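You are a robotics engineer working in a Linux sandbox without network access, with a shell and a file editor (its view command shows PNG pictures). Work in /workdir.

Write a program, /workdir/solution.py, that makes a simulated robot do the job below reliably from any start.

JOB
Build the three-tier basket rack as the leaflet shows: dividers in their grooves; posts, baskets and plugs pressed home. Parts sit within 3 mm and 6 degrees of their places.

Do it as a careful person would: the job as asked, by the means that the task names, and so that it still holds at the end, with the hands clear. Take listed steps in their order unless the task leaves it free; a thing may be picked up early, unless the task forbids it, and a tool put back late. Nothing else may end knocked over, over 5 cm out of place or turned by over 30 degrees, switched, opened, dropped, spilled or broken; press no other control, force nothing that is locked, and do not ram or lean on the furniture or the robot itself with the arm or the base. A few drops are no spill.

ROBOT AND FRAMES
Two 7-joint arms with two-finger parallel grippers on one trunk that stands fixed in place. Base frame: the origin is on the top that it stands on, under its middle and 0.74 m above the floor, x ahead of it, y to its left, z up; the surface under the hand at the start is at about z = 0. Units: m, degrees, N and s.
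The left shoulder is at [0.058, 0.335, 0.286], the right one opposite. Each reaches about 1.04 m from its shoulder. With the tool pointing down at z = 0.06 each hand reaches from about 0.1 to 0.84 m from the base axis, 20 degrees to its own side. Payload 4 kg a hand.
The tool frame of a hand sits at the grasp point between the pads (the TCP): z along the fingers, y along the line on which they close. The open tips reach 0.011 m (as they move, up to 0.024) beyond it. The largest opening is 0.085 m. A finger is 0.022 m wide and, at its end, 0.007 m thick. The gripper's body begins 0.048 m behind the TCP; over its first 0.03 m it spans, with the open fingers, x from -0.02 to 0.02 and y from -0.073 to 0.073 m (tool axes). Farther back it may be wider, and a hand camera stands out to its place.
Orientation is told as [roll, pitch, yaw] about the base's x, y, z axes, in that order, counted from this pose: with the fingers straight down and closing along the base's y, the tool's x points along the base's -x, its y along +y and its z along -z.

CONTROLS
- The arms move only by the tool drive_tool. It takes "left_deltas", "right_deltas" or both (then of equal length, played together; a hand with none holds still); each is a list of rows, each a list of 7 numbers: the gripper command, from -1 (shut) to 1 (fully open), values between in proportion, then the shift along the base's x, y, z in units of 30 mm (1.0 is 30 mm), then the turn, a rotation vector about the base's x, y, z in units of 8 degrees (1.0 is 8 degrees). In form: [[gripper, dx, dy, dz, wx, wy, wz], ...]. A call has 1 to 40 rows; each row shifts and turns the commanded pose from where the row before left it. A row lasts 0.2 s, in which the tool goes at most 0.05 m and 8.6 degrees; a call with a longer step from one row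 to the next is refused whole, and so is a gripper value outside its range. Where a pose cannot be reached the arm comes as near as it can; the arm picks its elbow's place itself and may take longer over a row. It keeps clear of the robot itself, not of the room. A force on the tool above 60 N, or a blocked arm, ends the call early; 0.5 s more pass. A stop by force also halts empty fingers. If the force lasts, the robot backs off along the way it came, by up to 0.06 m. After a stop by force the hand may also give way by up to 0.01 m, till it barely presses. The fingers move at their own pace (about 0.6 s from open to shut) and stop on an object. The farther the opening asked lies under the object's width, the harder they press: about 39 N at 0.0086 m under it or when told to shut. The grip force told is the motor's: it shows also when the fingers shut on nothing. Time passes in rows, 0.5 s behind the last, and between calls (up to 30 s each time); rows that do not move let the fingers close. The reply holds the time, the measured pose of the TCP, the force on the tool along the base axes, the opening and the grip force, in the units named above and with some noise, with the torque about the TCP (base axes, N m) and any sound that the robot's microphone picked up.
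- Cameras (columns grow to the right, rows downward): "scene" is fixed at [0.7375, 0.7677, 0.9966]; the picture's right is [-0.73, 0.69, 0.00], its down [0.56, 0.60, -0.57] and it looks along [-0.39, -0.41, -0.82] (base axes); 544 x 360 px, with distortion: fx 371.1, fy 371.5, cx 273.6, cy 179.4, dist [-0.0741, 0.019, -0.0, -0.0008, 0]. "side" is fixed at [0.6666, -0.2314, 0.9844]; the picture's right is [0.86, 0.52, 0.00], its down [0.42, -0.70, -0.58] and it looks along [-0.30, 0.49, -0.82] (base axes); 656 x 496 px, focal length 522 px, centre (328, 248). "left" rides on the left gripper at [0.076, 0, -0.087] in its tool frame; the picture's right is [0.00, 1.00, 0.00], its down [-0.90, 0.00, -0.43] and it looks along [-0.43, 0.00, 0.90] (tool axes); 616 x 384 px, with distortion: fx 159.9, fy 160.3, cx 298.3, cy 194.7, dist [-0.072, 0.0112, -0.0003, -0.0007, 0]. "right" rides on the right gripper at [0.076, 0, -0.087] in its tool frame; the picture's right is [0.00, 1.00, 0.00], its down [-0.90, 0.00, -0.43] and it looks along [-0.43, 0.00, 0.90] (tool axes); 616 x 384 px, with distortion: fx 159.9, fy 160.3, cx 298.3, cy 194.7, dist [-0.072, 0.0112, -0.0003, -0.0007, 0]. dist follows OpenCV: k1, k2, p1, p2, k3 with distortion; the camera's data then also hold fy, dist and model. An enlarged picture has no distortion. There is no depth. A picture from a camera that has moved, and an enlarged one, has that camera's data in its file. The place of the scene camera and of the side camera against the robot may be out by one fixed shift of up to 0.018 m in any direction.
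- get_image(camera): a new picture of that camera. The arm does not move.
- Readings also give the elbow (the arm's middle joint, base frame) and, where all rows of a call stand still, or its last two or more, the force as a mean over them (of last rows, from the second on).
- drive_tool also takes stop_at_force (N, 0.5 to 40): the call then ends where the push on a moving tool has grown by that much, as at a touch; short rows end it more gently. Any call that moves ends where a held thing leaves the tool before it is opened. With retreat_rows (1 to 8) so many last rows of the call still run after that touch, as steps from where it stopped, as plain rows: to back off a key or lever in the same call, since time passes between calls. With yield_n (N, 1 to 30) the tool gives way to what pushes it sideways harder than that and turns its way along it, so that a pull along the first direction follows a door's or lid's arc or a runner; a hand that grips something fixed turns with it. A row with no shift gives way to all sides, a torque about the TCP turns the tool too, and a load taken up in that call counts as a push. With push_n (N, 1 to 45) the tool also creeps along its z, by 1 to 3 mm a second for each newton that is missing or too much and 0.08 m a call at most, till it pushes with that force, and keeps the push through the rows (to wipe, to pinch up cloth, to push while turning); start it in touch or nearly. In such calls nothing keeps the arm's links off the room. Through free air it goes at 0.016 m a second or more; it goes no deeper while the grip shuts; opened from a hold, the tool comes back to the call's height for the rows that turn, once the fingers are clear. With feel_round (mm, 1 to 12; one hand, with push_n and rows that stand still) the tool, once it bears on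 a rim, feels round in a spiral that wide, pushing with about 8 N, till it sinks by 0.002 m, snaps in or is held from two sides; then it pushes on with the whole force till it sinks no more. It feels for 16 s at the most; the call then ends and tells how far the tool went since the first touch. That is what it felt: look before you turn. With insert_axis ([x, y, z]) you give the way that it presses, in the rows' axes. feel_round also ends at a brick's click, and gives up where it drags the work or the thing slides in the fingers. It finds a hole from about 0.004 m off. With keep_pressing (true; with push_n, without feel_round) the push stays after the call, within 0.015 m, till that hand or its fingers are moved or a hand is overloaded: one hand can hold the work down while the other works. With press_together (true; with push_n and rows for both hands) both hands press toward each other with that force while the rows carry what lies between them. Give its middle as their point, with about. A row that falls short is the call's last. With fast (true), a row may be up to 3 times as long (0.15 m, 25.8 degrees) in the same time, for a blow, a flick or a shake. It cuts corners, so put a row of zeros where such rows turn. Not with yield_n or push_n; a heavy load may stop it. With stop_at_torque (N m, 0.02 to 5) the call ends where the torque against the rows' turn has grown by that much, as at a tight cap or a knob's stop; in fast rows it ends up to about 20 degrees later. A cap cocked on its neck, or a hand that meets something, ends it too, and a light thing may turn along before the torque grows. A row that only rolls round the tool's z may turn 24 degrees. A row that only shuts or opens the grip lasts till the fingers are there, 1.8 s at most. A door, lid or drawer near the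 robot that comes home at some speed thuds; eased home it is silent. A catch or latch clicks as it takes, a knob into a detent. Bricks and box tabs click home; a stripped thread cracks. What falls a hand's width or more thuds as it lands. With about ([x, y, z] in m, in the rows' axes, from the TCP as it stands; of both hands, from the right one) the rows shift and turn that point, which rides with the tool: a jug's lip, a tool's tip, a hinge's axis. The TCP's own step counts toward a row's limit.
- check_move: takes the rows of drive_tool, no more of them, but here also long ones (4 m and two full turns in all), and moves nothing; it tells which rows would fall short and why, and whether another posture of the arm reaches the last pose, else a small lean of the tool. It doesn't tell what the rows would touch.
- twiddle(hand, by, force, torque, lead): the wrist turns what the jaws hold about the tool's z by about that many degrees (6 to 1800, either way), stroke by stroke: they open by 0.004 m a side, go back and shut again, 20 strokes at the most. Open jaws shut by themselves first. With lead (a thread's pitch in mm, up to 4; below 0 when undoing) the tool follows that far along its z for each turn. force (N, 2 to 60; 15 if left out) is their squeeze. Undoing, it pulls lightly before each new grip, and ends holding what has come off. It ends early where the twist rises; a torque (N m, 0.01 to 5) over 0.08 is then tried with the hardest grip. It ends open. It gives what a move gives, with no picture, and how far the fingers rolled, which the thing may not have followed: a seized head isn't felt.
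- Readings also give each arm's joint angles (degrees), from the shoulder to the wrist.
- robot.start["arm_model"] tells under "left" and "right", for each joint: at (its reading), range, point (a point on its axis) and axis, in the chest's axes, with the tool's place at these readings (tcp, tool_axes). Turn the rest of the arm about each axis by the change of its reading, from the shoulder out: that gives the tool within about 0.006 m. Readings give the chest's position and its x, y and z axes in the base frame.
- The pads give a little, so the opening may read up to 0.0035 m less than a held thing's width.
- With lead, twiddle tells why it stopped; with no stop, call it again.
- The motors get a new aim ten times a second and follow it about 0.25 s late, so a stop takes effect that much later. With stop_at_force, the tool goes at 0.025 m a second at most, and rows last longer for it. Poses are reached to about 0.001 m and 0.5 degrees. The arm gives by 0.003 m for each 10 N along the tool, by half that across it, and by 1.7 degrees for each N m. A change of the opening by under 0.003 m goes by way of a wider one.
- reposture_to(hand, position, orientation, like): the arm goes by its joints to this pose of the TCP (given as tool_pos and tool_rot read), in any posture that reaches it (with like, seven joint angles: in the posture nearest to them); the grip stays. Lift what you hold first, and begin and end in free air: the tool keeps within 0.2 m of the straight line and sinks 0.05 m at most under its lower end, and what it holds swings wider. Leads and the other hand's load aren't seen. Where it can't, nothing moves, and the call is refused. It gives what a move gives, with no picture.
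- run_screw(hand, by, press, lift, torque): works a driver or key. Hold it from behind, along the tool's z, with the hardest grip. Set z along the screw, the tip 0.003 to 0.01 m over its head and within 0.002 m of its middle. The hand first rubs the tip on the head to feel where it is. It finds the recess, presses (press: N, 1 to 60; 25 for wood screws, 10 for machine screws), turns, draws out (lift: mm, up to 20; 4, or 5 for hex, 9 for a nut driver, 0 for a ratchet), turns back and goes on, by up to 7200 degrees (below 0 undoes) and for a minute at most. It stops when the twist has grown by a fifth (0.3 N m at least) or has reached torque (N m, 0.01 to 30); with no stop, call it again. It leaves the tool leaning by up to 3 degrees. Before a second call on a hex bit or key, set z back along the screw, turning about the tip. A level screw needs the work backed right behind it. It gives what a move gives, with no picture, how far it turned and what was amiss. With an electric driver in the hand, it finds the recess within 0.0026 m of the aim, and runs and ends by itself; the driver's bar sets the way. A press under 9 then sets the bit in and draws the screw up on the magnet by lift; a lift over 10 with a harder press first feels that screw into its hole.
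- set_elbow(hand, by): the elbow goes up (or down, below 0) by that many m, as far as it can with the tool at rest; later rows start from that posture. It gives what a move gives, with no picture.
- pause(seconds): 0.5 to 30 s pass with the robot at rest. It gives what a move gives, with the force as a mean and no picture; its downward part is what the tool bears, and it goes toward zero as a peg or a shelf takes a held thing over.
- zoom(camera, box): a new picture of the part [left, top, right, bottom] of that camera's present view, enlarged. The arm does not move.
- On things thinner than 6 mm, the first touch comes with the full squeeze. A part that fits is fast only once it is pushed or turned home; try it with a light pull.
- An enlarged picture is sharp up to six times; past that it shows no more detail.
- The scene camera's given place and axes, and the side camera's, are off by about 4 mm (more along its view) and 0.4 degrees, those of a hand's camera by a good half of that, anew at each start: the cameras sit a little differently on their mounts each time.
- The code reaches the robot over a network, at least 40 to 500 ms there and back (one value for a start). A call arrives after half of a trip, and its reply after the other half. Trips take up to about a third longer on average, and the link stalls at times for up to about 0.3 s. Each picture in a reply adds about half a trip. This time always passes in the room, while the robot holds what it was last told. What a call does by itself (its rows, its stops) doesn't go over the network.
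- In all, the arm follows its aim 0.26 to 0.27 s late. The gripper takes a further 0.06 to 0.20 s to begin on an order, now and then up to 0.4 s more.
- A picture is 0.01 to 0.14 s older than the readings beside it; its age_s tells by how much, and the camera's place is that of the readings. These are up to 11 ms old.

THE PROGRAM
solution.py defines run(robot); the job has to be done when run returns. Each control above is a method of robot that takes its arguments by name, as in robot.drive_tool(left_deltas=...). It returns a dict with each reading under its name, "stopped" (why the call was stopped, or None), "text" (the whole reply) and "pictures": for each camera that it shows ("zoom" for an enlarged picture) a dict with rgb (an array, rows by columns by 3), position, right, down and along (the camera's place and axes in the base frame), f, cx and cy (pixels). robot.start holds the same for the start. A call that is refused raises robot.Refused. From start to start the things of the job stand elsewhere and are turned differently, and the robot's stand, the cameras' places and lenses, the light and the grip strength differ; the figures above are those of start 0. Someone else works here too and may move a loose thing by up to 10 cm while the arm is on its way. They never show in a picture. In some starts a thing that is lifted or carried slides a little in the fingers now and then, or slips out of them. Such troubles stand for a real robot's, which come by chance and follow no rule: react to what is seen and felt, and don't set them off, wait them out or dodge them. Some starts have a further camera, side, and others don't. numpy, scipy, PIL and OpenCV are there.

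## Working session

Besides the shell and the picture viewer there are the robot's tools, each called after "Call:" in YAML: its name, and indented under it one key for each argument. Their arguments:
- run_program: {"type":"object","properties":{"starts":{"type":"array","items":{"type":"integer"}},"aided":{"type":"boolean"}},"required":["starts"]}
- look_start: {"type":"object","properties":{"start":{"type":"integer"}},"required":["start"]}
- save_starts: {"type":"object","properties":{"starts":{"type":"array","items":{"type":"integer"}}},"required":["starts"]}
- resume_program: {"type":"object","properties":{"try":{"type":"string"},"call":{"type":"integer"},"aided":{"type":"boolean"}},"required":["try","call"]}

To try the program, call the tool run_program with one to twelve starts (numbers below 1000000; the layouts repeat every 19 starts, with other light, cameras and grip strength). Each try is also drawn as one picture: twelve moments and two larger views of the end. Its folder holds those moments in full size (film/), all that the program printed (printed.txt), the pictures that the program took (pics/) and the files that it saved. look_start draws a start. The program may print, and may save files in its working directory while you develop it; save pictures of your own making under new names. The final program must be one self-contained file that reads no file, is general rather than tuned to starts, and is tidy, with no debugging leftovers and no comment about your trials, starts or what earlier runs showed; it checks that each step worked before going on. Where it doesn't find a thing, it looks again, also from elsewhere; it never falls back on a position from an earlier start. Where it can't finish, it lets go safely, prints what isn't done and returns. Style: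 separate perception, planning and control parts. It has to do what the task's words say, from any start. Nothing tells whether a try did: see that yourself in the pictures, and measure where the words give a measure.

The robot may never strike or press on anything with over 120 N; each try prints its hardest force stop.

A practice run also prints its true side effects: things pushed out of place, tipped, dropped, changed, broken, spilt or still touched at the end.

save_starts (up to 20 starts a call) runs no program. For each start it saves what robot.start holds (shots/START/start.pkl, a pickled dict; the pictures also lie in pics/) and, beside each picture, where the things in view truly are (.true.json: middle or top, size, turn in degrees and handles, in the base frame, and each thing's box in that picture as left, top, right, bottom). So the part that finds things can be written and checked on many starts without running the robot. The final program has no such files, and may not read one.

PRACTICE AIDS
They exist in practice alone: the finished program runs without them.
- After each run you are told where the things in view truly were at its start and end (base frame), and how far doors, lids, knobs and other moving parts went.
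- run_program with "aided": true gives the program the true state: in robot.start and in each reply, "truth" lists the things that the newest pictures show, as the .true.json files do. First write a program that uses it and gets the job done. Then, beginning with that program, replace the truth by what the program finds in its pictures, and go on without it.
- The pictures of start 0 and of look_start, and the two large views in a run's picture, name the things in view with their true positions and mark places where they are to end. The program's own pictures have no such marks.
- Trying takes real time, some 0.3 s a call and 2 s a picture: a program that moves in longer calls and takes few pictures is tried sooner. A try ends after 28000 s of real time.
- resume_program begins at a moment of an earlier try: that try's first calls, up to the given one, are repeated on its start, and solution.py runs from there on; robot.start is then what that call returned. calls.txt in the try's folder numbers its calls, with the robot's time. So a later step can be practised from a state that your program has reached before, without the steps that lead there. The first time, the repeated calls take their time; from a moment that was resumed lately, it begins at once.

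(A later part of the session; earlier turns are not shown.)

```bash
cd /workdir && cat src/25_edges.py
```

```text
# --- Posts, plugs and dividers: found and measured by their outlines ---

def _lathe(*profile):
    angles = np.arange(36) * np.pi / 18
    return np.array([(r * np.cos(a), r * np.sin(a), z) for r, z in profile for a in angles])


def _plate(*corners):
    return np.array([(i * x, j * 0.0012, z) for x, z in corners for i in (-1, 1) for j in (-1, 1)])


def _slot(x):
    half = ((-0.0028, 0.0086), (-0.0014, 0.0103), (0.0014, 0.0103), (0.0028, 0.0086))
    return np.array([(x + i * dx, 0, -0.031 + i * dz) for i in (1, -1) for dx, dz in half])


# Each part as convex pieces, and the marks on it: closed lines, with the sides from which they are seen.
PIECES = {
    "post": [_lathe((0.00745, 0), (0.00845, -0.002), (0.00845, -0.0933)),
             _lathe((0.00665, -0.0933), (0.00665, -0.103), (0.0054, -0.105))],
    "plug": [_lathe((0.0087, 0), (0.0101, -0.0028), (0.0101, -0.0117)),
             _lathe((0.0066, -0.0117), (0.0066, -0.0203), (0.0051, -0.023))],
    "divider": [_plate((0.0613, -0.013), (0.0572, -0.0455), (0.0545, -0.049)), _plate((0.014, 0), (0.0195, -0.013))],
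}
MARKS = {
    "post": [(_lathe((0.00645, 0)), [(0, 0, 1)])],
    "plug": [],
    "divider": [(_slot(x), [(0, 1, 0), (0, -1, 0)]) for x in (np.arange(8) - 3.5) * 0.0126],
}


def outline(view, kind, pose, count, whole=False):
    """About so many points (base frame) on the edges that a part shows, and their normals in the picture.
    Unless the whole is asked for, points outside the picture or behind its screens are left out."""
    loops = []
    for piece in PIECES[kind]:
        points = transform(pose, piece)
        loops.append(points[_hull(view.project(points))])
    eye = transform(inverse(pose), view.pose[:3, 3])
    marks = [transform(pose, line) for line, faces in MARKS[kind] if (np.array(faces) @ unit(eye - line[0])).max() > 0.35]
    corners = [view.project(loop) for loop in loops + marks]
    sides = [np.roll(loop, -1, 0) - loop for loop in corners]
    lengths = [np.linalg.norm(side, axis=1) + 1e-9 for side in sides]
    spacing = sum(map(np.sum, lengths)) / count
    points, normals = [], []
    for i, (loop, side, length) in enumerate(zip(loops + marks, sides, lengths)):
        ends = np.cumsum(length)
        along = np.arange(spacing / 2, ends[-1], spacing)
        k = np.searchsorted(ends, along)
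        spots = loop[k] + (1 - (ends[k] - along) / length[k])[:, None] * (np.roll(loop, -1, 0) - loop)[k]
        pixels = view.project(spots)
        shown = whole | view.shows(spots)
        for j in range(len(loops) if i < len(loops) else 0):
            shown &= (j == i) | ~_inside(pixels, corners[j], 1.0)
        points.append(spots[shown])
        normals.append(unit(side[k][shown][:, ::-1] * (1, -1)))
    return np.vstack(points), np.vstack(normals)


def edge_image(view, blur):
    """For each pixel: twice the direction of its edge as a vector no longer than 1, and the edge's strength."""
    if blur not in view.edges:
        rgb = cv2.GaussianBlur(view.rgb.astype(np.float32), (0, 0), blur)
        total = rgb.sum(2, keepdims=True) + 45
        tones = np.concatenate([np.log(total), rgb @ np.float32([[4, -2], [0, 4], [-4, -2]]) / total], 2)
        gx, gy = (cv2.Sobel(tones, -1, *order, scale=blur / 8) for order in ((1, 0), (0, 1)))
        xx, yy, xy = (gx * gx).sum(2), (gy * gy).sum(2), (gx * gy).sum(2)
        floor = 0.012 ** 2 + 4 * np.median(xx + yy)
        view.edges[blur] = np.dstack([(xx - yy) / (xx + yy + floor), 2 * xy / (xx + yy + floor), np.sqrt(xx + yy)]).astype(np.float32)
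    return view.edges[blur]


def _doubled(normals):
    return np.column_stack([normals[:, 0] ** 2 - normals[:, 1] ** 2, 2 * normals[:, 0] * normals[:, 1]])


def _agreement(view, blur, pixels, normals):
    """How well edges with these normals lie at each set of pixels: 1 at best, 0 by chance."""
    return (sample(edge_image(view, blur), pixels)[..., :2] * _doubled(normals)).sum(-1).mean(-1)


def _blur_for(view, place, length):
    """The blur (px) that evens out so many m at a place."""
    pixels = length * view.focal[0] / np.linalg.norm(place - view.pose[:3, 3])
    return float(2.0 ** np.clip(np.round(np.log2(pixels)), 0, 3))


def _nearest_edges(view, pixels, normals, reach):
    """For each pixel, how far along its normal the best edge lies, and how clear that edge is (0 to 1)."""
    steps = np.arange(-reach - 0.5, reach + 0.6, 0.5)
    found = sample(edge_image(view, 1.0), pixels[:, None] + steps[:, None] * normals[:, None])
    clear, strength = (found[..., :2] * _doubled(normals)[:, None]).sum(-1)[:, 1:-1], found[..., 2]
    before, here, after = strength[:, :-2], strength[:, 1:-1], strength[:, 2:]
    merit = np.maximum(clear, 0) * here ** 0.3 * ((here >= before) & (here > after)) / (1 + (steps[1:-1] / reach) ** 2)
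    at = np.arange(len(pixels)), merit.argmax(1)
    bend = np.maximum(2 * here[at] - before[at] - after[at], 1e-9)
    return steps[1:-1][at[1]] + np.clip(0.25 * (after[at] - before[at]) / bend, -0.5, 0.5), np.where(merit[at] > 0, clear[at], 0)


@dataclass
class Fit:
    """A pose that fits a part's outline; support is the share of the outline that was seen there."""
    pose: np.ndarray
    support: float
    merit: float


class Matcher:
    """Fits a part to views. The part may be off its guess by the doubt: shifts and turns (rad) in a frame."""

    def __init__(self, views, kind, guess, doubt, frame=None):
        self.views, self.kind, self.doubt = views, kind, np.array(doubt, float)
        self.frame = pose_of(middle_of(kind, guess)) if frame is None else frame
        self.local = inverse(self.frame) @ guess

    def _pose(self, x):
        return nudged(self.frame, x * self.doubt) @ self.local

    def _outlines(self, x, count):
        """For each view that shows the part: its edges' pixels and normals, and how they move with x."""
        pose = self._pose(x)
        nearby = [self._pose(x + step) @ inverse(pose) for step in 0.01 * np.eye(6)]
        for view in self.views:
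            points, normals = outline(view, self.kind, pose, count)
            if len(points) > count / 4:
                pixels = view.project(points)
                moves = np.stack([view.project(transform(other, points)) - pixels for other in nearby], 2) / 0.01
                yield view, pixels, normals, moves

    def _starts(self, count):
        """Places within the doubt where the blurred edges agree best, some way apart."""
        tries = np.random.default_rng(0).uniform(-2.2, 2.2, (4000, 6)) * np.linspace(0, 1, 4000)[:, None] ** 0.25
        scores, shifts = -0.01 * (tries ** 2 * (self.doubt > 0)).sum(1), []
        for view, pixels, normals, moves in self._outlines(np.zeros(6), 70):
            moved = np.einsum("pkd,nd->npk", moves, tries)
            blur = _blur_for(view, self.frame[:3, 3], 0.12 * self.doubt[:3].max())
            scores = scores + _agreement(view, blur, pixels + moved, normals) / len(self.views)
            shifts.append((moved * normals).sum(2) / blur)
        starts = []
        while shifts and len(starts) < count and np.isfinite(scores.max()):
            best = scores.argmax()
            starts.append(tries[best])
            scores[np.hstack([shift - shift[best] for shift in shifts]).std(1) < 1.2] = -np.inf
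        return starts

    def refine(self, x=np.zeros(6), reaches=(6, 4, 2.5, 2)):
        for reach in reaches:
            rows = [(*_nearest_edges(view, pixels, normals, reach), np.einsum("pkd,pk->pd", moves, normals))
                    for view, pixels, normals, moves in self._outlines(x, 140)]
            if not rows:
                return Fit(self._pose(x), 0.0, 0.0)
            gaps, clear, slopes = (np.concatenate(column) for column in zip(*rows))
            step = np.zeros(6)
            for width in (reach / 1.5, reach / 2.5, reach / 3.5, reach / 3.5):
                weights = 0.3 * clear / (1 + ((gaps - slopes @ step) / width) ** 2) ** 2
                step = np.linalg.solve((slopes.T * weights) @ slopes + np.eye(6), slopes.T @ (weights * gaps) - x)
            x = x + step
        support = float(np.mean(clear * np.exp(-0.5 * ((gaps - slopes @ step) / 0.9) ** 2)))
        return Fit(self._pose(x), support, support - 0.01 * float(x @ x))

    def best(self, starts=4):
        return max((self.refine(x) for x in [np.zeros(6)] + self._starts(starts)), key=lambda fit: fit.merit)


# Points that show a part's own colour.
SKINS = {
    "post": lattice((0,), (0,), np.linspace(-0.085, -0.012, 9)),
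    "plug": lattice((-0.004, 0, 0.004), (-0.004, 0, 0.004), (-0.004,)),
    "divider": np.vstack([lattice(np.linspace(-0.05, 0.05, 9), (0,), (-0.016,)), lattice((-0.008, 0, 0.008), (0,), (-0.005,))]),
}


def paleness(view):
    """1 where a pixel is white or grey, 0 where it is coloured or black."""
    rgb = cv2.GaussianBlur(view.rgb.astype(np.float32), (0, 0), 0.7)
    total = rgb.sum(2) + 20
    tint = np.hypot((rgb[..., 0] - rgb[..., 2]) / total - 0.02, 1.3 * (rgb @ np.float32([-1, 2, -1])) / total)
    return (np.clip((0.21 - tint) / 0.07, 0, 1) * np.clip((total - 70) / 50, 0, 1)).astype(np.float32)


def _looks_right(view, kind, pose, pale):
    """Whether the picture has the part's colour at the pose. A plug's top is also no darker than what is round it."""
    pixels = view.project(transform(pose, SKINS[kind]))[None]
    if kind == "plug" and lean_of(pose) < 35:
        light = view.rgb.sum(2, dtype=np.float32)
        around = view.project(transform(pose, _lathe((0.017, -0.006))))[None]
        if np.median(sample(light, pixels)) < 0.85 * np.median(sample(light, around)):
            return False
    return sample(pale, pixels).mean() > 0.45


def _peaks(view, kind, stances, area, pale):
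    """Poses at which the outline agrees with the picture better than nearby, the best first."""
    tile, grain = 0.072, 0.003
    low, high = np.array(area[:2]), np.array(area[2:])
    counts = np.ceil((high - low) / tile).astype(int)
    size = (high - low) / counts
    spots = [np.linspace(-side / 2, side / 2, 1 + int(np.ceil(side / grain))) for side in size]
    shifts, peaks = lattice(*spots, (0,)), []
    for cell, stance in itertools.product(lattice(*map(range, counts)), stances):
        pose = shifted(stance, (*(low + (cell + 0.5) * size), 0))
        edge_on = kind == "divider" and abs(unit(view.pose[:3, 3] - pose[:3, 3]) @ pose[:3, 1]) < 0.15
        if edge_on or not view.sees(pose[:3, 3] + shifts[::37]).any():
            continue
        likely = np.flatnonzero(sample(pale, view.project(transform(pose, SKINS[kind]) + shifts[:, None])).mean(1) > 0.35)
        if len(likely):
            points, normals = outline(view, kind, pose, 60, whole=True)
            scores = np.zeros((len(spots[0]), len(spots[1])), np.float32)
            scores.flat[likely] = _agreement(view, _blur_for(view, pose[:3, 3], 0.0016),
                                             view.project(points + shifts[likely, None]), normals)
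            tops = np.flatnonzero((scores > 0.22) & (scores == cv2.dilate(scores, np.ones((5, 5), np.uint8))))
            peaks += [(scores.flat[i], shifted(pose, shifts[i])) for i in tops]
    return [pose for _, pose in sorted(peaks, key=lambda peak: -peak[0])]


def doubt_for(kind, pose):
    """How far a loose part may be from where a search puts it: shifts and turns (rad) in the base's axes."""
    if lean_of(pose) > 35:
        return (0.004, 0.004, 0.007, 0.06, 0.06, 0.15 if kind == "plug" else 0.07)
    return (0.003, 0.003, 0.0007, 0, 0, 0.06 * (kind == "divider"))


def search(view, kind, stances, area, hidden_by=(), tries=36):
    """Fits of parts in one of the stances anywhere in an area (least x and y, greatest x and y), the best first.
    Places in line with the parts of hidden_by are left out."""
    pale = paleness(view)
    covers = [view.project(transform(part.pose, BASKET_HULL) if part.kind == "basket"
                           else corners_of(part.kind, part.pose, -0.001)) for part in hidden_by]
    covers = [cover[_hull(cover)] for cover in covers]
    tried, fits = [], []
    for pose in _peaks(view, kind, stances, area, pale):
        middle = middle_of(kind, pose)
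        if (sum(np.linalg.norm(middle - other) < 0.022 for other in tried) >= (8 if lean_of(pose) > 35 else 3)
                or any(_inside(view.project(middle[None]), cover, 0.0)[0] for cover in covers)):
            continue
        tried.append(middle)
        fit = Matcher([view], kind, pose, doubt_for(kind, pose)).refine(reaches=(3 * _blur_for(view, middle, 0.0012), 5, 3, 2))
        if view.shows(transform(fit.pose, SKINS[kind])).mean() > 0.6 and _looks_right(view, kind, fit.pose, pale):
            fits.append(fit)
        if len(tried) == tries:
            break
    return distinct(kind, fits)


def distinct(kind, fits):
    """The best fit at each place, the best first."""
    kept = []
    for fit in sorted(fits, key=lambda fit: -fit.merit):
        if all(np.linalg.norm(middle_of(kind, fit.pose) - middle_of(kind, other.pose)) > 0.022 for other in kept):
            kept.append(fit)
    return kept


def find_basket(view, colour, tops):
    """The sighting of a basket that is in view as a whole, with its top at about one of the heights, or None."""
    sightings = [sight_basket(view, colour, guess, FREE, 30) for top in tops for guess in basket_outlines(view, colour, top)]
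    sightings = [sighting for sighting in sightings if sighting and rim_agrees(view, colour, sighting.pose)]
    return max(sightings, key=lambda sighting: len(sighting.holes), default=None)


def at_rest(pose, tops):
    """A basket's pose, made level at the nearest of the heights if it is close to that."""
    top = min(tops, key=lambda top: abs(top - pose[2, 3]))
    return level_pose((*pose[:2, 3], top), yaw_of(pose)) if lean_of(pose) < 2.5 and abs(top - pose[2, 3]) < 0.008 else pose


def turned_like(kind, pose, other):
    """Of the poses that are the same for the part, the one nearest to another."""
    return min(pose @ symmetries_of(kind), key=lambda option: angle_between(option, other))


def fit_on_points(pose, local, points):
    """The pose shifted and turned in the level so that its local points come nearest to the points."""
    def misfit(x):
        return (transform(nudged(pose, (x[0], x[1], 0, 0, 0, x[2])), local) - points)[:, :2].ravel() * 1000

    x = least_squares(misfit, np.zeros(3), x_scale=0.001).x
    return nudged(pose, (x[0], x[1], 0, 0, 0, x[2]))
```

```bash
cd /workdir && cat src/30_planning.py
```

```text
# ======================================================================================
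# Planning: the arms' kinematics, clearances and routes
# ======================================================================================

class Linkage:
    """One arm's kinematics, for many postures at a time. Joint angles are in rad."""

    def __init__(self, start, hand):
        model = start["arm_model"][hand]
        chest = pose_of(start["chest position"], np.array(start["chest axes"]).T)
        self.zero = np.radians(model["at"])
        self.limits = np.radians(model["range"])
        self.points = transform(chest, model["point"])
        self.axes = unit(np.array(model["axis"]) @ chest[:3, :3].T)
        self.tool = chest @ pose_of(model["tcp"], Rotation.from_matrix(np.array(model["tool_axes"]).T).as_matrix())
        self.shoulder = self.points[1]

    def forward(self, q):
        """The tool's poses, and a point and the axis of each joint."""
        q = np.atleast_2d(q)
        turn, shift = np.tile(np.eye(3), (len(q), 1, 1)), np.zeros((len(q), 3))
        points, axes = np.empty((len(q), 7, 3)), np.empty((len(q), 7, 3))
        for i in range(7):
            points[:, i], axes[:, i] = turn @ self.points[i] + shift, turn @ self.axes[i]
            cross = np.cross(np.eye(3), self.axes[i])
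            angle = (q[:, i] - self.zero[i])[:, None, None]
            turn = turn @ (np.eye(3) + np.sin(angle) * cross + (1 - np.cos(angle)) * (cross @ cross))
            shift = points[:, i] - turn @ self.points[i]
        poses = np.tile(np.eye(4), (len(q), 1, 1))
        poses[:, :3, :3], poses[:, :3, 3] = turn @ self.tool[:3, :3], turn @ self.tool[:3, 3] + shift
        return poses, points, axes

    def _first_guess(self, goals):
        q = np.tile(np.sign(self.zero[3]) * np.radians([0, 15, 0, 95, 0, 70, 0]), (len(goals), 1))
        _, points, _ = self.forward(q[:1])
        ahead = points[0, 5] - self.shoulder
        wrists = goals[:, :3, 3] - 0.31 * goals[:, :3, 2] - self.shoulder
        swing = np.arctan2(wrists[:, 1], wrists[:, 0]) - np.arctan2(ahead[1], ahead[0])
        q[:, 0] = _wrapped(swing * np.sign(self.axes[0, 2]))
        poses, _, axes = self.forward(q)
        have, want = poses[:, :3, 1], goals[:, :3, 1]
        q[:, 6] = np.arctan2((np.cross(have, want) * axes[:, 6]).sum(1), (have * want).sum(1))
        return q

    def solve(self, goals, near=None):
        """Elbow-up postures for the poses, and how far (rad) each stays inside the joints' limits."""
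        goals = np.reshape(goals, (-1, 4, 4))
        q = self._first_guess(goals) if near is None else np.broadcast_to(near, (len(goals), 7)).copy()
        free, open_ = [0, 1, 3, 4, 5, 6], np.arange(len(goals))
        for _ in range(40):
            poses, points, axes = self.forward(q[open_])
            twist = Rotation.from_matrix(goals[open_, :3, :3] @ poses[:, :3, :3].transpose(0, 2, 1)).as_rotvec()
            error = np.hstack([goals[open_, :3, 3] - poses[:, :3, 3], 0.3 * twist])
            jacobian = np.concatenate([np.cross(axes, poses[:, None, :3, 3] - points), 0.3 * axes], 2)[:, free]
            normal = jacobian @ jacobian.transpose(0, 2, 1) + 1e-5 * np.eye(6)
            step = np.linalg.solve(normal, jacobian @ error[..., None])[..., 0]
            step *= np.minimum(1, 0.35 / np.maximum(np.abs(step).max(1, keepdims=True), 1e-9))
            q[np.ix_(open_, free)] += step
            open_ = open_[np.linalg.norm(error, axis=1) > 1e-4]
            if not len(open_):
                break
        if near is None:
            q = _wrapped(q)
        slack = np.minimum(q - self.limits[:, 0], self.limits[:, 1] - q)
        slack[:, 3] = np.minimum(slack[:, 3], np.abs(q[:, 3]) - np.radians(15))
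        slack[:, 5] = np.minimum(slack[:, 5], np.sign(self.zero[3]) * q[:, 5] - np.radians(5))
        slack = slack.min(1)
        slack[open_] = -1.0
        return q, slack


def _wrapped(angles):
    return (angles + np.pi) % (2 * np.pi) - np.pi


CAMERA_PLACE = (0.076, 0, -0.087)


def tip_length(opening):
    """How far the finger tips reach beyond the TCP."""
    return float(np.interp(opening, (0, 0.02, 0.042, 0.064, 0.085), (0.0257, 0.0255, 0.0235, 0.0195, 0.0125)))


def finger_balls(opening):
    half, tip = opening / 2, tip_length(opening)
    side = [(0.0065, half + 0.0045, tip - 0.004, 0.0045), (0.005, half + 0.007, tip - 0.014, 0.007),
            (0.005, half + 0.007, tip - 0.026, 0.007), (0.005, half + 0.010, tip - 0.036, 0.009)]
    return np.array([(i * x, j * y, z, r) for x, y, z, r in side for i in (-1, 1) for j in (-1, 1)])


def finger_corners(opening):
    """The corners of each finger, as it shows in pictures."""
    half, tip = opening / 2, tip_length(opening)
    profile = [(half, tip), (half + 0.007, tip), (half + 0.014, tip - 0.008), (half, tip - 0.038), (half + 0.020, tip - 0.038)]
    return [np.array([(x, side * y, z) for x in (-0.011, 0.011) for y, z in profile]) for side in (-1, 1)]


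def palm_balls(opening):
    half, tip, knuckle = opening / 2, tip_length(opening), 0.048 + 0.15 * opening
    side = [(0.006, half + 0.017, tip - 0.049, 0.014), (0.006, (half + 0.017 + knuckle) / 2, tip - 0.070, 0.014),
            (0.006, knuckle, tip - 0.092, 0.015)]
    links = [(i * x, j * y, z, r) for x, y, z, r in side for i in (-1, 1) for j in (-1, 1)]
    body = [(0, -0.016, -0.070, 0.023), (0, 0.016, -0.070, 0.023), (0, 0, -0.098, 0.038), (0, 0, -0.125, 0.042),
            (-0.043, 0, -0.102, 0.024), (0.080, 0, -0.100, 0.027), (0.050, 0, -0.110, 0.020),
            (0.058, -0.028, -0.155, 0.024), (0.058, 0, -0.155, 0.024), (0.058, 0.028, -0.155, 0.024)]
    wrist = [(0, 0, z, 0.046) for z in (-0.16, -0.20, -0.24, -0.28)]
    return np.array(links + body + wrist)


def arm_balls(points):
    """Balls along the upper arm and the forearm, from the joints' points of many postures."""
    shoulder, elbow, wrist = points[:, 1, None], points[:, 3, None], points[:, 5, None]
    upper = shoulder + np.linspace(0.07, 1, 14)[:, None] * (elbow - shoulder)
    fore = elbow + np.linspace(0.12, 1, 8)[:, None] * (wrist - elbow)
    return np.concatenate([upper, fore], 1), np.r_[[0.050] * 13, 0.062, [0.048] * 7, 0.056]


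class Obstacles:
    """Rounded boxes, each a pose with half sizes and a rounding."""

    def __init__(self, boxes):
        self.turns = np.array([pose[:3, :3] for pose, _, _ in boxes])
        self.middles = np.array([pose[:3, 3] for pose, _, _ in boxes])
        self.halves = np.array([half for _, half, _ in boxes], float)
        self.roundings = np.array([rounding for _, _, rounding in boxes], float)

    def clearance(self, centres, radii, most=0.06):
        """The least gap of each set of balls; centres has the shape (sets, balls, 3)."""
        gaps = np.full(len(centres), most)
        reach = np.abs(self.turns) @ self.halves[..., None]
        reach = reach[..., 0] + (self.roundings + radii.max() + most)[:, None]
        low, high = centres.min(1), centres.max(1)
        for i in range(len(self.middles)):
            near = ((low < self.middles[i] + reach[i]) & (high > self.middles[i] - reach[i])).all(1)
            if near.any():
                out = np.abs((centres[near] - self.middles[i]) @ self.turns[i]) - self.halves[i]
                distance = np.linalg.norm(np.maximum(out, 0), axis=2) + np.minimum(out.max(2), 0)
                gaps[near] = np.minimum(gaps[near], (distance - radii).min(1) - self.roundings[i])
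        return gaps


def boxes_of(part):
    return [(part.pose @ pose_of(middle), half, rounding) for middle, half, rounding in SOLIDS[part.kind]]


@dataclass
class Load:
    """A held part, its pose in the tool frame, and the hold that it was taken with."""
    part: Part
    pose: np.ndarray
    hold: "Hold"
    tries: int = 0


class Workshop:
    """What is known to stand in the room, and the places where parts stood before they were taken."""

    def __init__(self):
        self.ground = Part("ground", pose_of(BOARD * UP), fitted=True)
        self.parts = [self.ground]
        self.fixtures = [(pose_of((0, 0, 0.5)), (0.01, 0.01, 0.5), 0.05)]
        self.vacant = []

    def add(self, part):
        """Adds a part, with what it stands on."""
        self.parts.append(part)
        if part.colour == "blue":
            self.parts += [Part("leg", part.pose @ pose_of(socket), fitted=True) for socket in SOCKETS]
            self.fixtures.append((pose_of(part.pose[:3, 3] + LEAFLET_PLACE, turned("y", -25)), LEAFLET_HALF, 0))
        elif part.kind in ("post", "divider") and not part.fallen:
            self.parts.append(Part(f"{part.kind} holder", part.pose))

    def missing(self, kind):
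        return COUNT[kind] - sum(part.kind == kind for part in self.parts)

    def loose(self, kind, colour=""):
        return [part for part in self.parts if (part.kind, part.colour) == (kind, colour) and not part.fitted]

    def basket(self, colour):
        return next(part for part in self.parts if part.colour == colour)

    @property
    def middle(self):
        return self.basket("blue").pose[:3, 3]

    def near(self, place, distance):
        """The parts that come within the distance of a place."""
        ball = np.reshape(place, (1, 1, 3))
        return [part for part in self.parts if Obstacles(boxes_of(part)).clearance(ball, np.zeros(1), 0.1)[0] < distance]


@dataclass
class Trip:
    """The terms of a route: the hand's opening and load, the gap to keep, and how far ahead the tool may swing."""
    opening: float
    load: Load
    margin: float
    farthest: float = np.inf


class Planner:
    """Finds postures and routes for one arm that keep clear of the room and of the other arm."""

    def __init__(self, linkage, workshop):
        self.linkage, self.workshop = linkage, workshop
        self.other_arm, self.shunned = [], []

    def body(self, q, opening):
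        """The arm and its hand as obstacles for the other arm."""
        poses, points, _ = self.linkage.forward(q)
        centres, radii = arm_balls(points)
        boxes = [(pose_of(centre), (0, 0, 0), radius + 0.02) for centre, radius in zip(centres[0, ::2], radii[::2])]
        boxes.append((poses[0] @ pose_of((0.02, 0, -0.19)), (0.03, 0.025, 0.12), 0.07))
        boxes.append((poses[0] @ pose_of((0, 0, -0.02)), (0, opening / 2, 0.02), 0.045))
        return boxes + [self._column()]

    def _column(self):
        x, y, z = self.linkage.shoulder
        return pose_of((x, y, z / 2)), (0, 0, z / 2), 0.056

    def _obstacles(self, without, extra=()):
        boxes = [box for part in self.workshop.parts if part not in without for box in boxes_of(part)]
        return Obstacles(boxes + self.workshop.fixtures + self.other_arm + list(extra))

    def clearance(self, q, opening, load=None, touching=(), fingers=True):
        """The least gap for each posture. The fingers and the load may come near the parts in touching."""
        poses, points, _ = self.linkage.forward(q)
        held = [load.part] if load else []

        def gaps(balls, without):
            centres = balls[:, :3] @ poses[:, :3, :3].transpose(0, 2, 1) + poses[:, None, :3, 3]
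            upper, radii = arm_balls(points)
            to_arm = np.linalg.norm(centres[:, :, None] - upper[:, None, :10:2], axis=3) - radii[0]
            return np.minimum(self._obstacles(without, [self._column()]).clearance(centres, balls[:, 3]),
                              (to_arm.min(2) - balls[:, 3]).min(1))

        least = np.minimum(self._obstacles(held).clearance(*arm_balls(points)) + 0.004, gaps(palm_balls(opening), held))
        if fingers:
            least = np.minimum(least, gaps(finger_balls(opening), held + list(touching)))
        if load:
            balls = BALLS[load.part.kind].copy()
            balls[:, :3] = transform(load.pose, balls[:, :3])
            least = np.minimum(least, gaps(balls, held + list(touching)))
        return least

    def has_sight(self, poses, target):
        """For each tool pose, whether no part stands between the hand's camera and the target."""
        eyes = (poses @ np.r_[CAMERA_PLACE, 1])[:, None, :3]
        beside = [self.workshop.ground] + self.workshop.near(target, 0.012)
        rays = eyes + np.linspace(0, 0.92, 40)[:, None] * (target - eyes)
        return self._obstacles(beside).clearance(rays, np.full(40, 0.008), 0.01) > 0

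    def _stations(self, q, sideways):
        """Postures above, beyond and beside the tool's place at q."""
        pose = self.linkage.forward(q)[0][0]
        outward = unit((pose[:3, 3] - self.linkage.shoulder) * (1, 1, 0))
        shifts = [0 * outward, 0.08 * outward, 0.18 * outward, (0.12, 0, 0)] + [by * np.cross(UP, outward) for by in sideways]
        goals = [shifted(pose, rise * UP + shift) for rise in (0, 0.05, 0.11, 0.19, 0.29, 0.40) for shift in shifts
                 if (rise or np.any(shift)) and pose[2, 3] + rise < 0.62]
        postures, slack = self.linkage.solve(np.array(goals), near=q)
        return postures[slack > 0.02]

    def _leg_is_clear(self, a, b, ends, trip):
        share = np.linspace(0, 1, 2 + int(np.degrees(np.abs(b - a)[:6].sum() + np.abs(b - a)[6] / 3) / 2.0))
        postures = a + share[:, None] * (b - a)
        places = self.linkage.forward(postures)[0][:, :3, 3]
        from_a, from_b = (np.linalg.norm(places - places[i], axis=1) for i in (0, -1))
        needed = np.minimum(trip.margin, np.minimum(ends[0] + 0.1 * from_a, ends[1] + 0.1 * from_b) - 0.002)
        return places[:, 0].max() < trip.farthest and all(
            (self.clearance(postures[some], trip.opening, trip.load) >= needed[some]).all() for some in (slice(None, None, 5), slice(None)))

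    def route(self, start, goal, opening, load=None):
        """Postures to pass from start to goal, the goal included, or None. If it can, a load stays over the work."""
        ends = np.array([start, goal])
        trips = [Trip(opening, load, 0.022), Trip(opening, load, 0.012)]
        if load:
            trips.insert(0, Trip(opening, load, 0.022, max(*self.linkage.forward(ends)[0][:, 0, 3] + 0.02, self.workshop.middle[0] + 0.15)))
        if self._leg_is_clear(start, goal, self.clearance(ends, opening, load), trips[0]):
            return [goal]
        for trip, sideways in itertools.product(trips, ((), (-0.2, -0.08, 0.08, 0.2))):
            route = self._search(np.vstack([ends] + [self._stations(q, sideways) for q in ends]), trip)
            if route:
                return route
        return None

    def _search(self, nodes, trip):
        """The cheapest clear way through the postures, from the first to the second. A load is kept low."""
        gaps, places = self.clearance(nodes, trip.opening, trip.load), self.linkage.forward(nodes)[0][:, :3, 3]
        usable = {1, *np.flatnonzero((gaps > trip.margin) & (places[:, 0] < trip.farthest))}
        steps = np.abs(nodes[:, None] - nodes[None])
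        cost = steps.max(2) + 0.15 * steps.sum(2) + 0.3 + (1.5 * places[:, 2] if trip.load else 0)
        queue, settled = [(0.0, 0.0, (0,))], set()
        while queue:
            _, so_far, path = heapq.heappop(queue)
            at = path[-1]
            if at in settled or (at and not self._leg_is_clear(nodes[path[-2]], nodes[at], gaps[[path[-2], at]], trip)):
                continue
            if at == 1:
                return [nodes[i] for i in path[1:]]
            settled.add(at)
            for i in usable - settled:
                heapq.heappush(queue, (so_far + cost[at, i] + (cost[i, 1] if i != 1 else 0), so_far + cost[at, i], path + (i,)))
        return None

    def shun_cost(self, goals):
        """A cost for tool poses close to those with which a step has failed."""
        costs = np.zeros(len(goals))
        for pose in self.shunned:
            alike = (np.einsum("nij,ij->n", goals[:, :3, :3], pose[:3, :3]) - 1) / 2 > np.cos(np.radians(40))
            costs += 3.0 * (alike & (np.linalg.norm(goals[:, :3, 3] - pose[:3, 3], axis=1) < 0.025))
        return costs

    def rate_approaches(self, goals, retreats, opening, load=None, touching=(), final_opening=None):
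        """For tool poses that are reached in a straight line from goal + retreat: the postures at the
        line's start and a margin (m), below 0 where the line is out of reach or not clear."""
        goals = np.asarray(goals)
        retreats = np.broadcast_to(retreats, (len(goals), 3))
        postures, slack = self.linkage.solve(shifted(goals, retreats))
        margin = np.full(len(goals), 0.03)
        q = postures.copy()
        for share in (1.0, 0.0, 0.33, 0.66):
            alive = np.flatnonzero((slack > np.radians(2.5)) & (margin > 0))
            if not len(alive):
                break
            q[alive], here = self.linkage.solve(shifted(goals[alive], share * retreats[alive]), near=postures[alive])
            slack[alive] = np.minimum(slack[alive], here)
            near = [self.workshop.ground, *touching] if share < 1 else ()
            margin[alive] = np.minimum(margin[alive], self.clearance(q[alive], opening, load, near))
            if final_opening is not None:
                margin[alive] = np.minimum(margin[alive], self.clearance(q[alive], final_opening, None, near))
        return postures, np.minimum(margin, (np.degrees(slack) - 2.5) * 0.002)


@dataclass
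class Hold:
    """A way to hold a part: the tool's pose in the part's frame, and the opening to come with."""
    pose: np.ndarray
    opening: float
    width: float
    cost: float


def by_corner(corner, pitch, width):
    """The tool pose with this pitch at which the fingers' lowest edge lies at the corner."""
    return tool_pose(corner, 0, pitch) @ pose_of((0.011 * np.sign(pitch), 0, -tip_length(width)))


def upright_holds(kind):
    pitches = (0, -10, 10, -18, 18, -25, 25, -32, 32)
    if kind == "post":
        return [Hold(tool_pose((0, 0, -0.021), 0, pitch), 0.031, 0.017, abs(pitch + 6) / 25) for pitch in pitches]
    if kind == "divider":
        return [Hold(tool_pose((0, 0, -0.001), 0, pitch), 0.022, 0.0025, abs(pitch) / 25) for pitch in pitches]
    if kind == "plug":
        return [Hold(by_corner((0.006 * np.sign(pitch), 0, -0.0108), pitch, 0.020), 0.040, 0.020, abs(pitch) / 12)
                for pitch in pitches[:7]]
    return [Hold(tool_pose((0, 0.0660, -0.010), yaw, pitch), 0.044, 0.0245, abs(pitch) / 12)
            for yaw in (0, 180) for pitch in pitches[:7]]


def fallen_holds(kind):
    """Holds with the finger tips down at the surface. Posts and plugs are taken aslant, so that a quarter turn
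    stands them up; a divider is taken across its height, near one end."""
    if kind == "divider":
        return [Hold(pose_of((0.042, side * (0.001 - tip_length(0.036)), -0.031), turned("xz", (-90 * side, 0)) @ turned("z", spin)),
                     0.046, 0.036, 0) for side in (-1, 1) for spin in (0, 180)]
    radius, holds = POST_RADIUS if kind == "post" else PLUG_RADIUS, []
    for slant, spin in itertools.product((45, 35, 55, 65, 25), (0, 180)):
        along = -0.025 if kind == "post" else -0.0205 + 0.022 * np.sin(np.radians(slant))
        pose = tool_pose((radius - 0.0012, 0, along), 0, -slant) @ pose_of((0.011, 0, -tip_length(2 * radius)), turned("z", spin))
        holds.append(Hold(pose, 2 * radius + 0.016, 2 * radius, abs(slant - 45) / 20))
    return holds


HOVER = {"post": 0.072, "divider": 0.060, "plug": 0.050, "basket": 0.065}


def margin_cost(margins):
    return np.where(margins > 0.0015, 4.0 * np.maximum(1 - margins / 0.016, 0) ** 2 + 1.5 * (1 - margins / 0.03) ** 2, np.inf)


def rate_seats(planner, load, seats):
    """Every way to set a load into one of the seats: the part's poses, the postures above them and their costs."""
    kind = load.part.kind
    poses = np.concatenate([seat @ symmetries_of(kind) for seat in seats])
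    receivers = [part for part in planner.workshop.parts if part.fitted]
    postures, margins = planner.rate_approaches(poses @ inverse(load.pose), HOVER[kind] * UP, load.hold.width, load, receivers,
                                                load.hold.opening)
    return poses, postures, margin_cost(margins)


def plan_seat(planner, posture, load, seats):
    """The cheapest way to one of the seats: which seat, the part's pose in it and the posture above it; or None."""
    poses, postures, costs = rate_seats(planner, load, seats)
    costs = costs + 0.4 * np.abs(postures - posture).max(1) + planner.shun_cost(poses @ inverse(load.pose))
    i = np.argmin(costs)
    return (i * len(seats) // len(poses), poses[i], postures[i]) if np.isfinite(costs[i]) else None


@dataclass
class Grasp:
    """How an arm takes a part: the turn that suits the part's frame to the hold, and whence the tool comes."""
    part: Part
    hold: Hold
    turn: np.ndarray
    retreat: np.ndarray
    posture: np.ndarray
    cost: float

    @property
    def pose(self):
        return self.part.pose @ self.turn @ self.hold.pose


def plan_grasp(planner, posture, part, seats):
    """The cheapest grasp with which this arm can also set the part into one of the seats, or None."""
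    lying = part.fallen
    turns = np.eye(4)[None] if lying and part.kind != "divider" else symmetries_of(part.kind)
    touching = [part] + [other for other in planner.workshop.parts if other.kind == f"{part.kind} holder" and not lying]
    best = None
    for hold in fallen_holds(part.kind) if lying else upright_holds(part.kind):
        if best and best.cost < hold.cost + 1.0:
            continue
        goals = part.pose @ turns @ hold.pose
        retreats = -0.07 * goals[:, :3, 2] if lying else np.tile(HOVER[part.kind] * UP, (len(goals), 1))
        postures, margins = planner.rate_approaches(shifted(goals, 0.005 * lying * UP), retreats, hold.opening, None, touching)
        costs = (hold.cost + margin_cost(margins) + 0.3 * np.abs(postures - posture).max(1)
                 + planner.shun_cost(goals) + 2.0 * ~planner.has_sight(shifted(goals, retreats), part.pose[:3, 3]))
        if len(seats) and np.isfinite(costs).any():
            _, at_seats, seat_costs = rate_seats(planner, Load(part, inverse(hold.pose), hold), seats)
            costs += (seat_costs + 0.4 * np.abs(postures[:, None] - at_seats).max(2)).min(1)
        i = np.argmin(costs)
        if costs[i] < (best.cost if best else np.inf):
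            best = Grasp(part, hold, turns[i], retreats[i], postures[i], costs[i])
    return best


def plan_press(planner, posture, place, retreat, touching):
    """The cheapest way to bring a shut finger's tip down on a place: cost, tool pose and posture above it; or None."""
    options = lattice(range(0, 360, 30), (0, -12, 12, -24, 24))
    goals = np.array([level_pose(place, yaw) @ by_corner((0, 0.0035, 0), pitch, 0) for yaw, pitch in options])
    postures, margins = planner.rate_approaches(goals, retreat, 0.0, None, touching)
    costs = np.abs(options[:, 1]) / 12 + margin_cost(margins) + 0.5 * np.abs(postures - posture).max(1)
    i = np.argmin(costs)
    return (costs[i], goals[i], postures[i]) if np.isfinite(costs[i]) else None


def search_pattern(step):
    """Level offsets at which to feel for a hole: the aim itself, then two rings round it."""
    rings = [(0, 0)] + [(step, angle) for angle in (0, 180, 60, 240, 120, 300)] + [(1.75 * step, angle) for angle in range(30, 360, 60)]
    return [turned("z", angle) @ (radius, 0, 0) for radius, angle in rings]


def plan_look(planner, posture, lens, target, distance, slant, bearing, opening, load=None, wrist=None):
    """A clear tool pose and posture from which the camera has the target ahead of the fingers, or None.

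    The camera stands about so far from the target, slant degrees off the vertical, toward the bearing
    (degrees from +x; None leaves it free). wrist is the angle wished for the last joint."""
    options = []
    for yaw, extra, more, off in itertools.product(range(0, 360, 20), (0, 0.05, 0.11), (0, 14, 28), (0, 17)):
        tool = tool_pose((0, 0, 0), yaw, 25 - off - slant - more)
        sight = tool[:3, :3] @ turned("y", off) @ lens[:3, 2]
        aside = 0 if bearing is None else abs((yaw - bearing) % 360 - 180)
        options.append((shifted(tool, target - (distance + extra) * sight - tool[:3, :3] @ lens[:3, 3]),
                        extra / 0.06 + more / 14 + aside / 20 + abs(25 - off - slant - more) / 60))
    poses, costs = map(np.array, zip(*[option for option in options if option[1] < 6]))
    postures, slack = planner.linkage.solve(poses)
    costs = costs + 0.5 * np.abs(postures - posture).max(1) + np.where(slack > 0.06, 0, np.inf)
    costs += 3.0 * ~planner.has_sight(poses, target)
    if wrist is not None:
        costs += np.abs(np.degrees(postures[:, 6]) - wrist) / 20
    for batch in np.array_split(np.argsort(costs), 12):
        good = batch[(planner.clearance(postures[batch], opening, load) > 0.028) & np.isfinite(costs[batch])]
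        if len(good):
            return poses[good[0]], postures[good[0]]
    return None
```

```bash
cd /workdir && cat src/40_control.py
```

```text
# ======================================================================================
# Control: the arms' moves, with what they felt and heard
# ======================================================================================

class Link:
    """Calls the robot, keeps its latest readings and counts the snaps that it heard."""

    def __init__(self, robot):
        self.robot, self.readings = robot, dict(robot.start)
        self.snaps, self.checks = 0, []

    def call(self, control, **arguments):
        try:
            reply = getattr(self.robot, control)(**arguments)
        except self.robot.Refused as refusal:
            raise Trouble(f"{control} was refused: {refusal}") from refusal
        self.readings.update(reply)
        self.snaps += sum(line.count("snap") for line in reply["text"].splitlines() if "heard" in line)
        for check in self.checks:
            check()
        return reply


class Arm:
    """One arm with its gripper."""

    SHIFT_UNIT, TURN_UNIT = 0.030, 8.0
    OPENINGS, COMMANDS = (0, 0.013, 0.021, 0.030, 0.042, 0.064, 0.085), (-1, -0.7, -0.5, -0.3, 0, 0.5, 1)

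    def __init__(self, link, hand, workshop):
        self.link, self.hand = link, hand
        self.linkage = Linkage(link.readings, hand)
        self.planner = Planner(self.linkage, workshop)
        self.command = 1.0
        self.load = None
        link.checks.append(self._check_load)

    def _reading(self, name):
        return np.array(self.link.readings[f"{self.hand}_{name}"], float)

    @property
    def pose(self):
        roll, pitch, yaw = self._reading("tool_rot")
        return tool_pose(self._reading("tool_pos"), yaw, pitch, roll)

    @property
    def posture(self):
        return np.radians(self._reading("joint angles"))

    @property
    def opening(self):
        return float(self._reading("grip_width"))

    @property
    def force(self):
        return self._reading("contact_force")

    @property
    def load_pose(self):
        return self.pose @ self.load.pose

    def _check_load(self):
        if self.load and self.opening < 0.4 * self.load.hold.width:
            part, part.pose, self.load = self.load.part, self.load_pose, None
            raise Slipped(part)

    def _drive(self, steps, **options):
        rows = [[self.command, *map(float, step[:3] / self.SHIFT_UNIT), *map(float, step[3:] / self.TURN_UNIT)]
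                for step in np.asarray(steps, float)]
        return self.link.call("drive_tool", **{f"{self.hand}_deltas": rows}, **options)

    def set_opening(self, opening):
        command = float(np.interp(opening, self.OPENINGS, self.COMMANDS))
        if command != self.command:
            self.command = command
            self._drive(np.zeros((1, 6)))

    def _reposture(self, pose, posture):
        angles = Rotation.from_matrix(pose[:3, :3] @ FINGERS_DOWN).as_euler("xyz", degrees=True)
        reply = self.link.call("reposture_to", hand=self.hand, position=pose[:3, 3].tolist(),
                               orientation=angles.tolist(), like=np.degrees(posture).tolist())
        if reply["stopped"]:
            self.hold_still()
            raise Trouble(f"the {self.hand} arm was stopped: {reply['stopped']}")

    def _posture_for(self, pose):
        (posture,), (slack,) = self.linkage.solve(pose, near=self.posture)
        if slack <= 0:
            raise Trouble(f"a pose is out of the {self.hand} arm's reach")
        return posture

    def move_to(self, pose, within=0.001):
        """Goes to a pose close by, and again if it ends farther off than wished."""
        for _ in range(3):
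            self._reposture(pose, self._posture_for(pose))
            if np.linalg.norm((self.pose - pose)[:2, 3]) < within:
                break

    def travel(self, pose, posture=None):
        """Goes to the pose by a clear route."""
        here, posture = self.posture, self._posture_for(pose) if posture is None else posture
        route = self.planner.route(here, posture, self.opening, self.load)
        if route is None:
            raise Trouble(f"the {self.hand} arm has no clear route")
        stops = []
        for station in route:
            pieces = 1 + int(np.degrees(np.abs(station - here)[:6].max()) / 55)
            stops += [here + (station - here) * (i + 1) / pieces for i in range(pieces)]
            here = station
        for stop in stops[:-1]:
            self._reposture(self.linkage.forward(stop)[0][0], stop)
        self._reposture(pose, posture)

    def glide(self, shift, step=0.010, **options):
        """Moves the tool in a straight line; tells whether it was stopped."""
        rows = int(np.clip(np.ceil(np.linalg.norm(shift) / step), 1, 40))
        return bool(self._drive(np.tile(np.r_[shift, 0, 0, 0] / rows, (rows, 1)), **options)["stopped"])

    def probe(self, shift, force):
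        """Moves slowly in a straight line until the push has grown by the force; tells whether it did."""
        return self.glide(shift, 0.004, stop_at_force=force)

    def push_down(self, force):
        self._drive(np.zeros((6, 6)), push_n=force, insert_axis=[0.0, 0.0, -1.0])

    def hold_still(self):
        """Lets a moment pass, in which fingers that have lost their part shut."""
        self._drive(np.zeros((3, 6)))


class Camera:
    """A hand's camera. It takes enlarged pictures, which have no distortion."""

    def __init__(self, link, arm):
        self.link, self.arm = link, arm
        picture = link.readings["pictures"][arm.hand]
        self.mount = np.zeros(6)
        self.whole = View(picture, self.mount)
        self.distortion = picture.get("dist", (0, 0))[:2]
        self.lens = inverse(arm.pose) @ self.whole.told

    def view(self, points, least=1.6):
        """A picture, enlarged at least so many times, of the part of the view that holds the points."""
        local = transform(inverse(nudged(self.arm.pose @ self.lens, self.mount)), points)
        rays = np.clip(local[:, :2] / np.maximum(local[:, 2:], 0.01), -1.4, 1.4)
        square = (rays ** 2).sum(1, keepdims=True)
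        pixels = rays * (1 + self.distortion[0] * square + self.distortion[1] * square ** 2) * self.whole.focal + self.whole.centre
        size = self.whole.size * np.clip((np.ptp(pixels, axis=0) / self.whole.size).max(), 1 / 6, 1 / least)
        corner = np.clip((pixels.min(0) + pixels.max(0) - size) / 2, 0, self.whole.size - size)
        reply = self.link.call("zoom", camera=self.arm.hand, box=[int(side) for side in (*corner, *(corner + size))])
        view = View(reply["pictures"]["zoom"], self.mount)
        for finger in finger_corners(self.arm.opening):
            view.hide(transform(self.arm.pose, finger))
        return view


class Station:
    """Both arms. One works at a time, while the other waits out of its way."""

    PARKED = {"left": tool_pose((0.37, 0.68, 0.36), -140), "right": tool_pose((0.33, -0.33, 0.38), -140)}

    def __init__(self, robot, workshop):
        self.link = Link(robot)
        self.arms = {hand: Arm(self.link, hand, workshop) for hand in HANDS}
        self.cameras = {hand: Camera(self.link, self.arms[hand]) for hand in HANDS}
        self.parked = {hand: self.arms[hand].linkage.solve(self.PARKED[hand])[0][0] for hand in HANDS}

    def other(self, hand):
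        return self.arms[HANDS[1 - HANDS.index(hand)]]

    def mind(self, hand, as_parked=False):
        """Gives the arm, with its planner told where the other one is, or will be."""
        other = self.other(hand)
        self.arms[hand].planner.other_arm = other.planner.body(
            self.parked[other.hand] if as_parked else other.posture, other.opening)
        return self.arms[hand]

    def is_parked(self, hand):
        return gap_between(self.arms[hand].pose, self.PARKED[hand]) < 0.02

    def park(self, hand):
        if not self.is_parked(hand):
            self.mind(hand).travel(self.PARKED[hand], self.parked[hand])

    def use(self, hand):
        self.park(self.other(hand).hand)
        return self.mind(hand)

    def look(self, hand, points, distance, slant=15, bearing=None, wrist=None, least=1.6):
        """Moves the hand's camera to face the points, and takes their picture; None where it can't."""
        arm, camera = self.mind(hand), self.cameras[hand]
        plan = plan_look(arm.planner, arm.posture, camera.lens, np.mean(points, 0), distance, slant, bearing,
                         arm.opening, arm.load, wrist)
        if plan is None or arm.planner.route(arm.posture, plan[1], arm.opening, arm.load) is None:
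            return None
        arm.travel(*plan)
        return camera.view(points, least)
```

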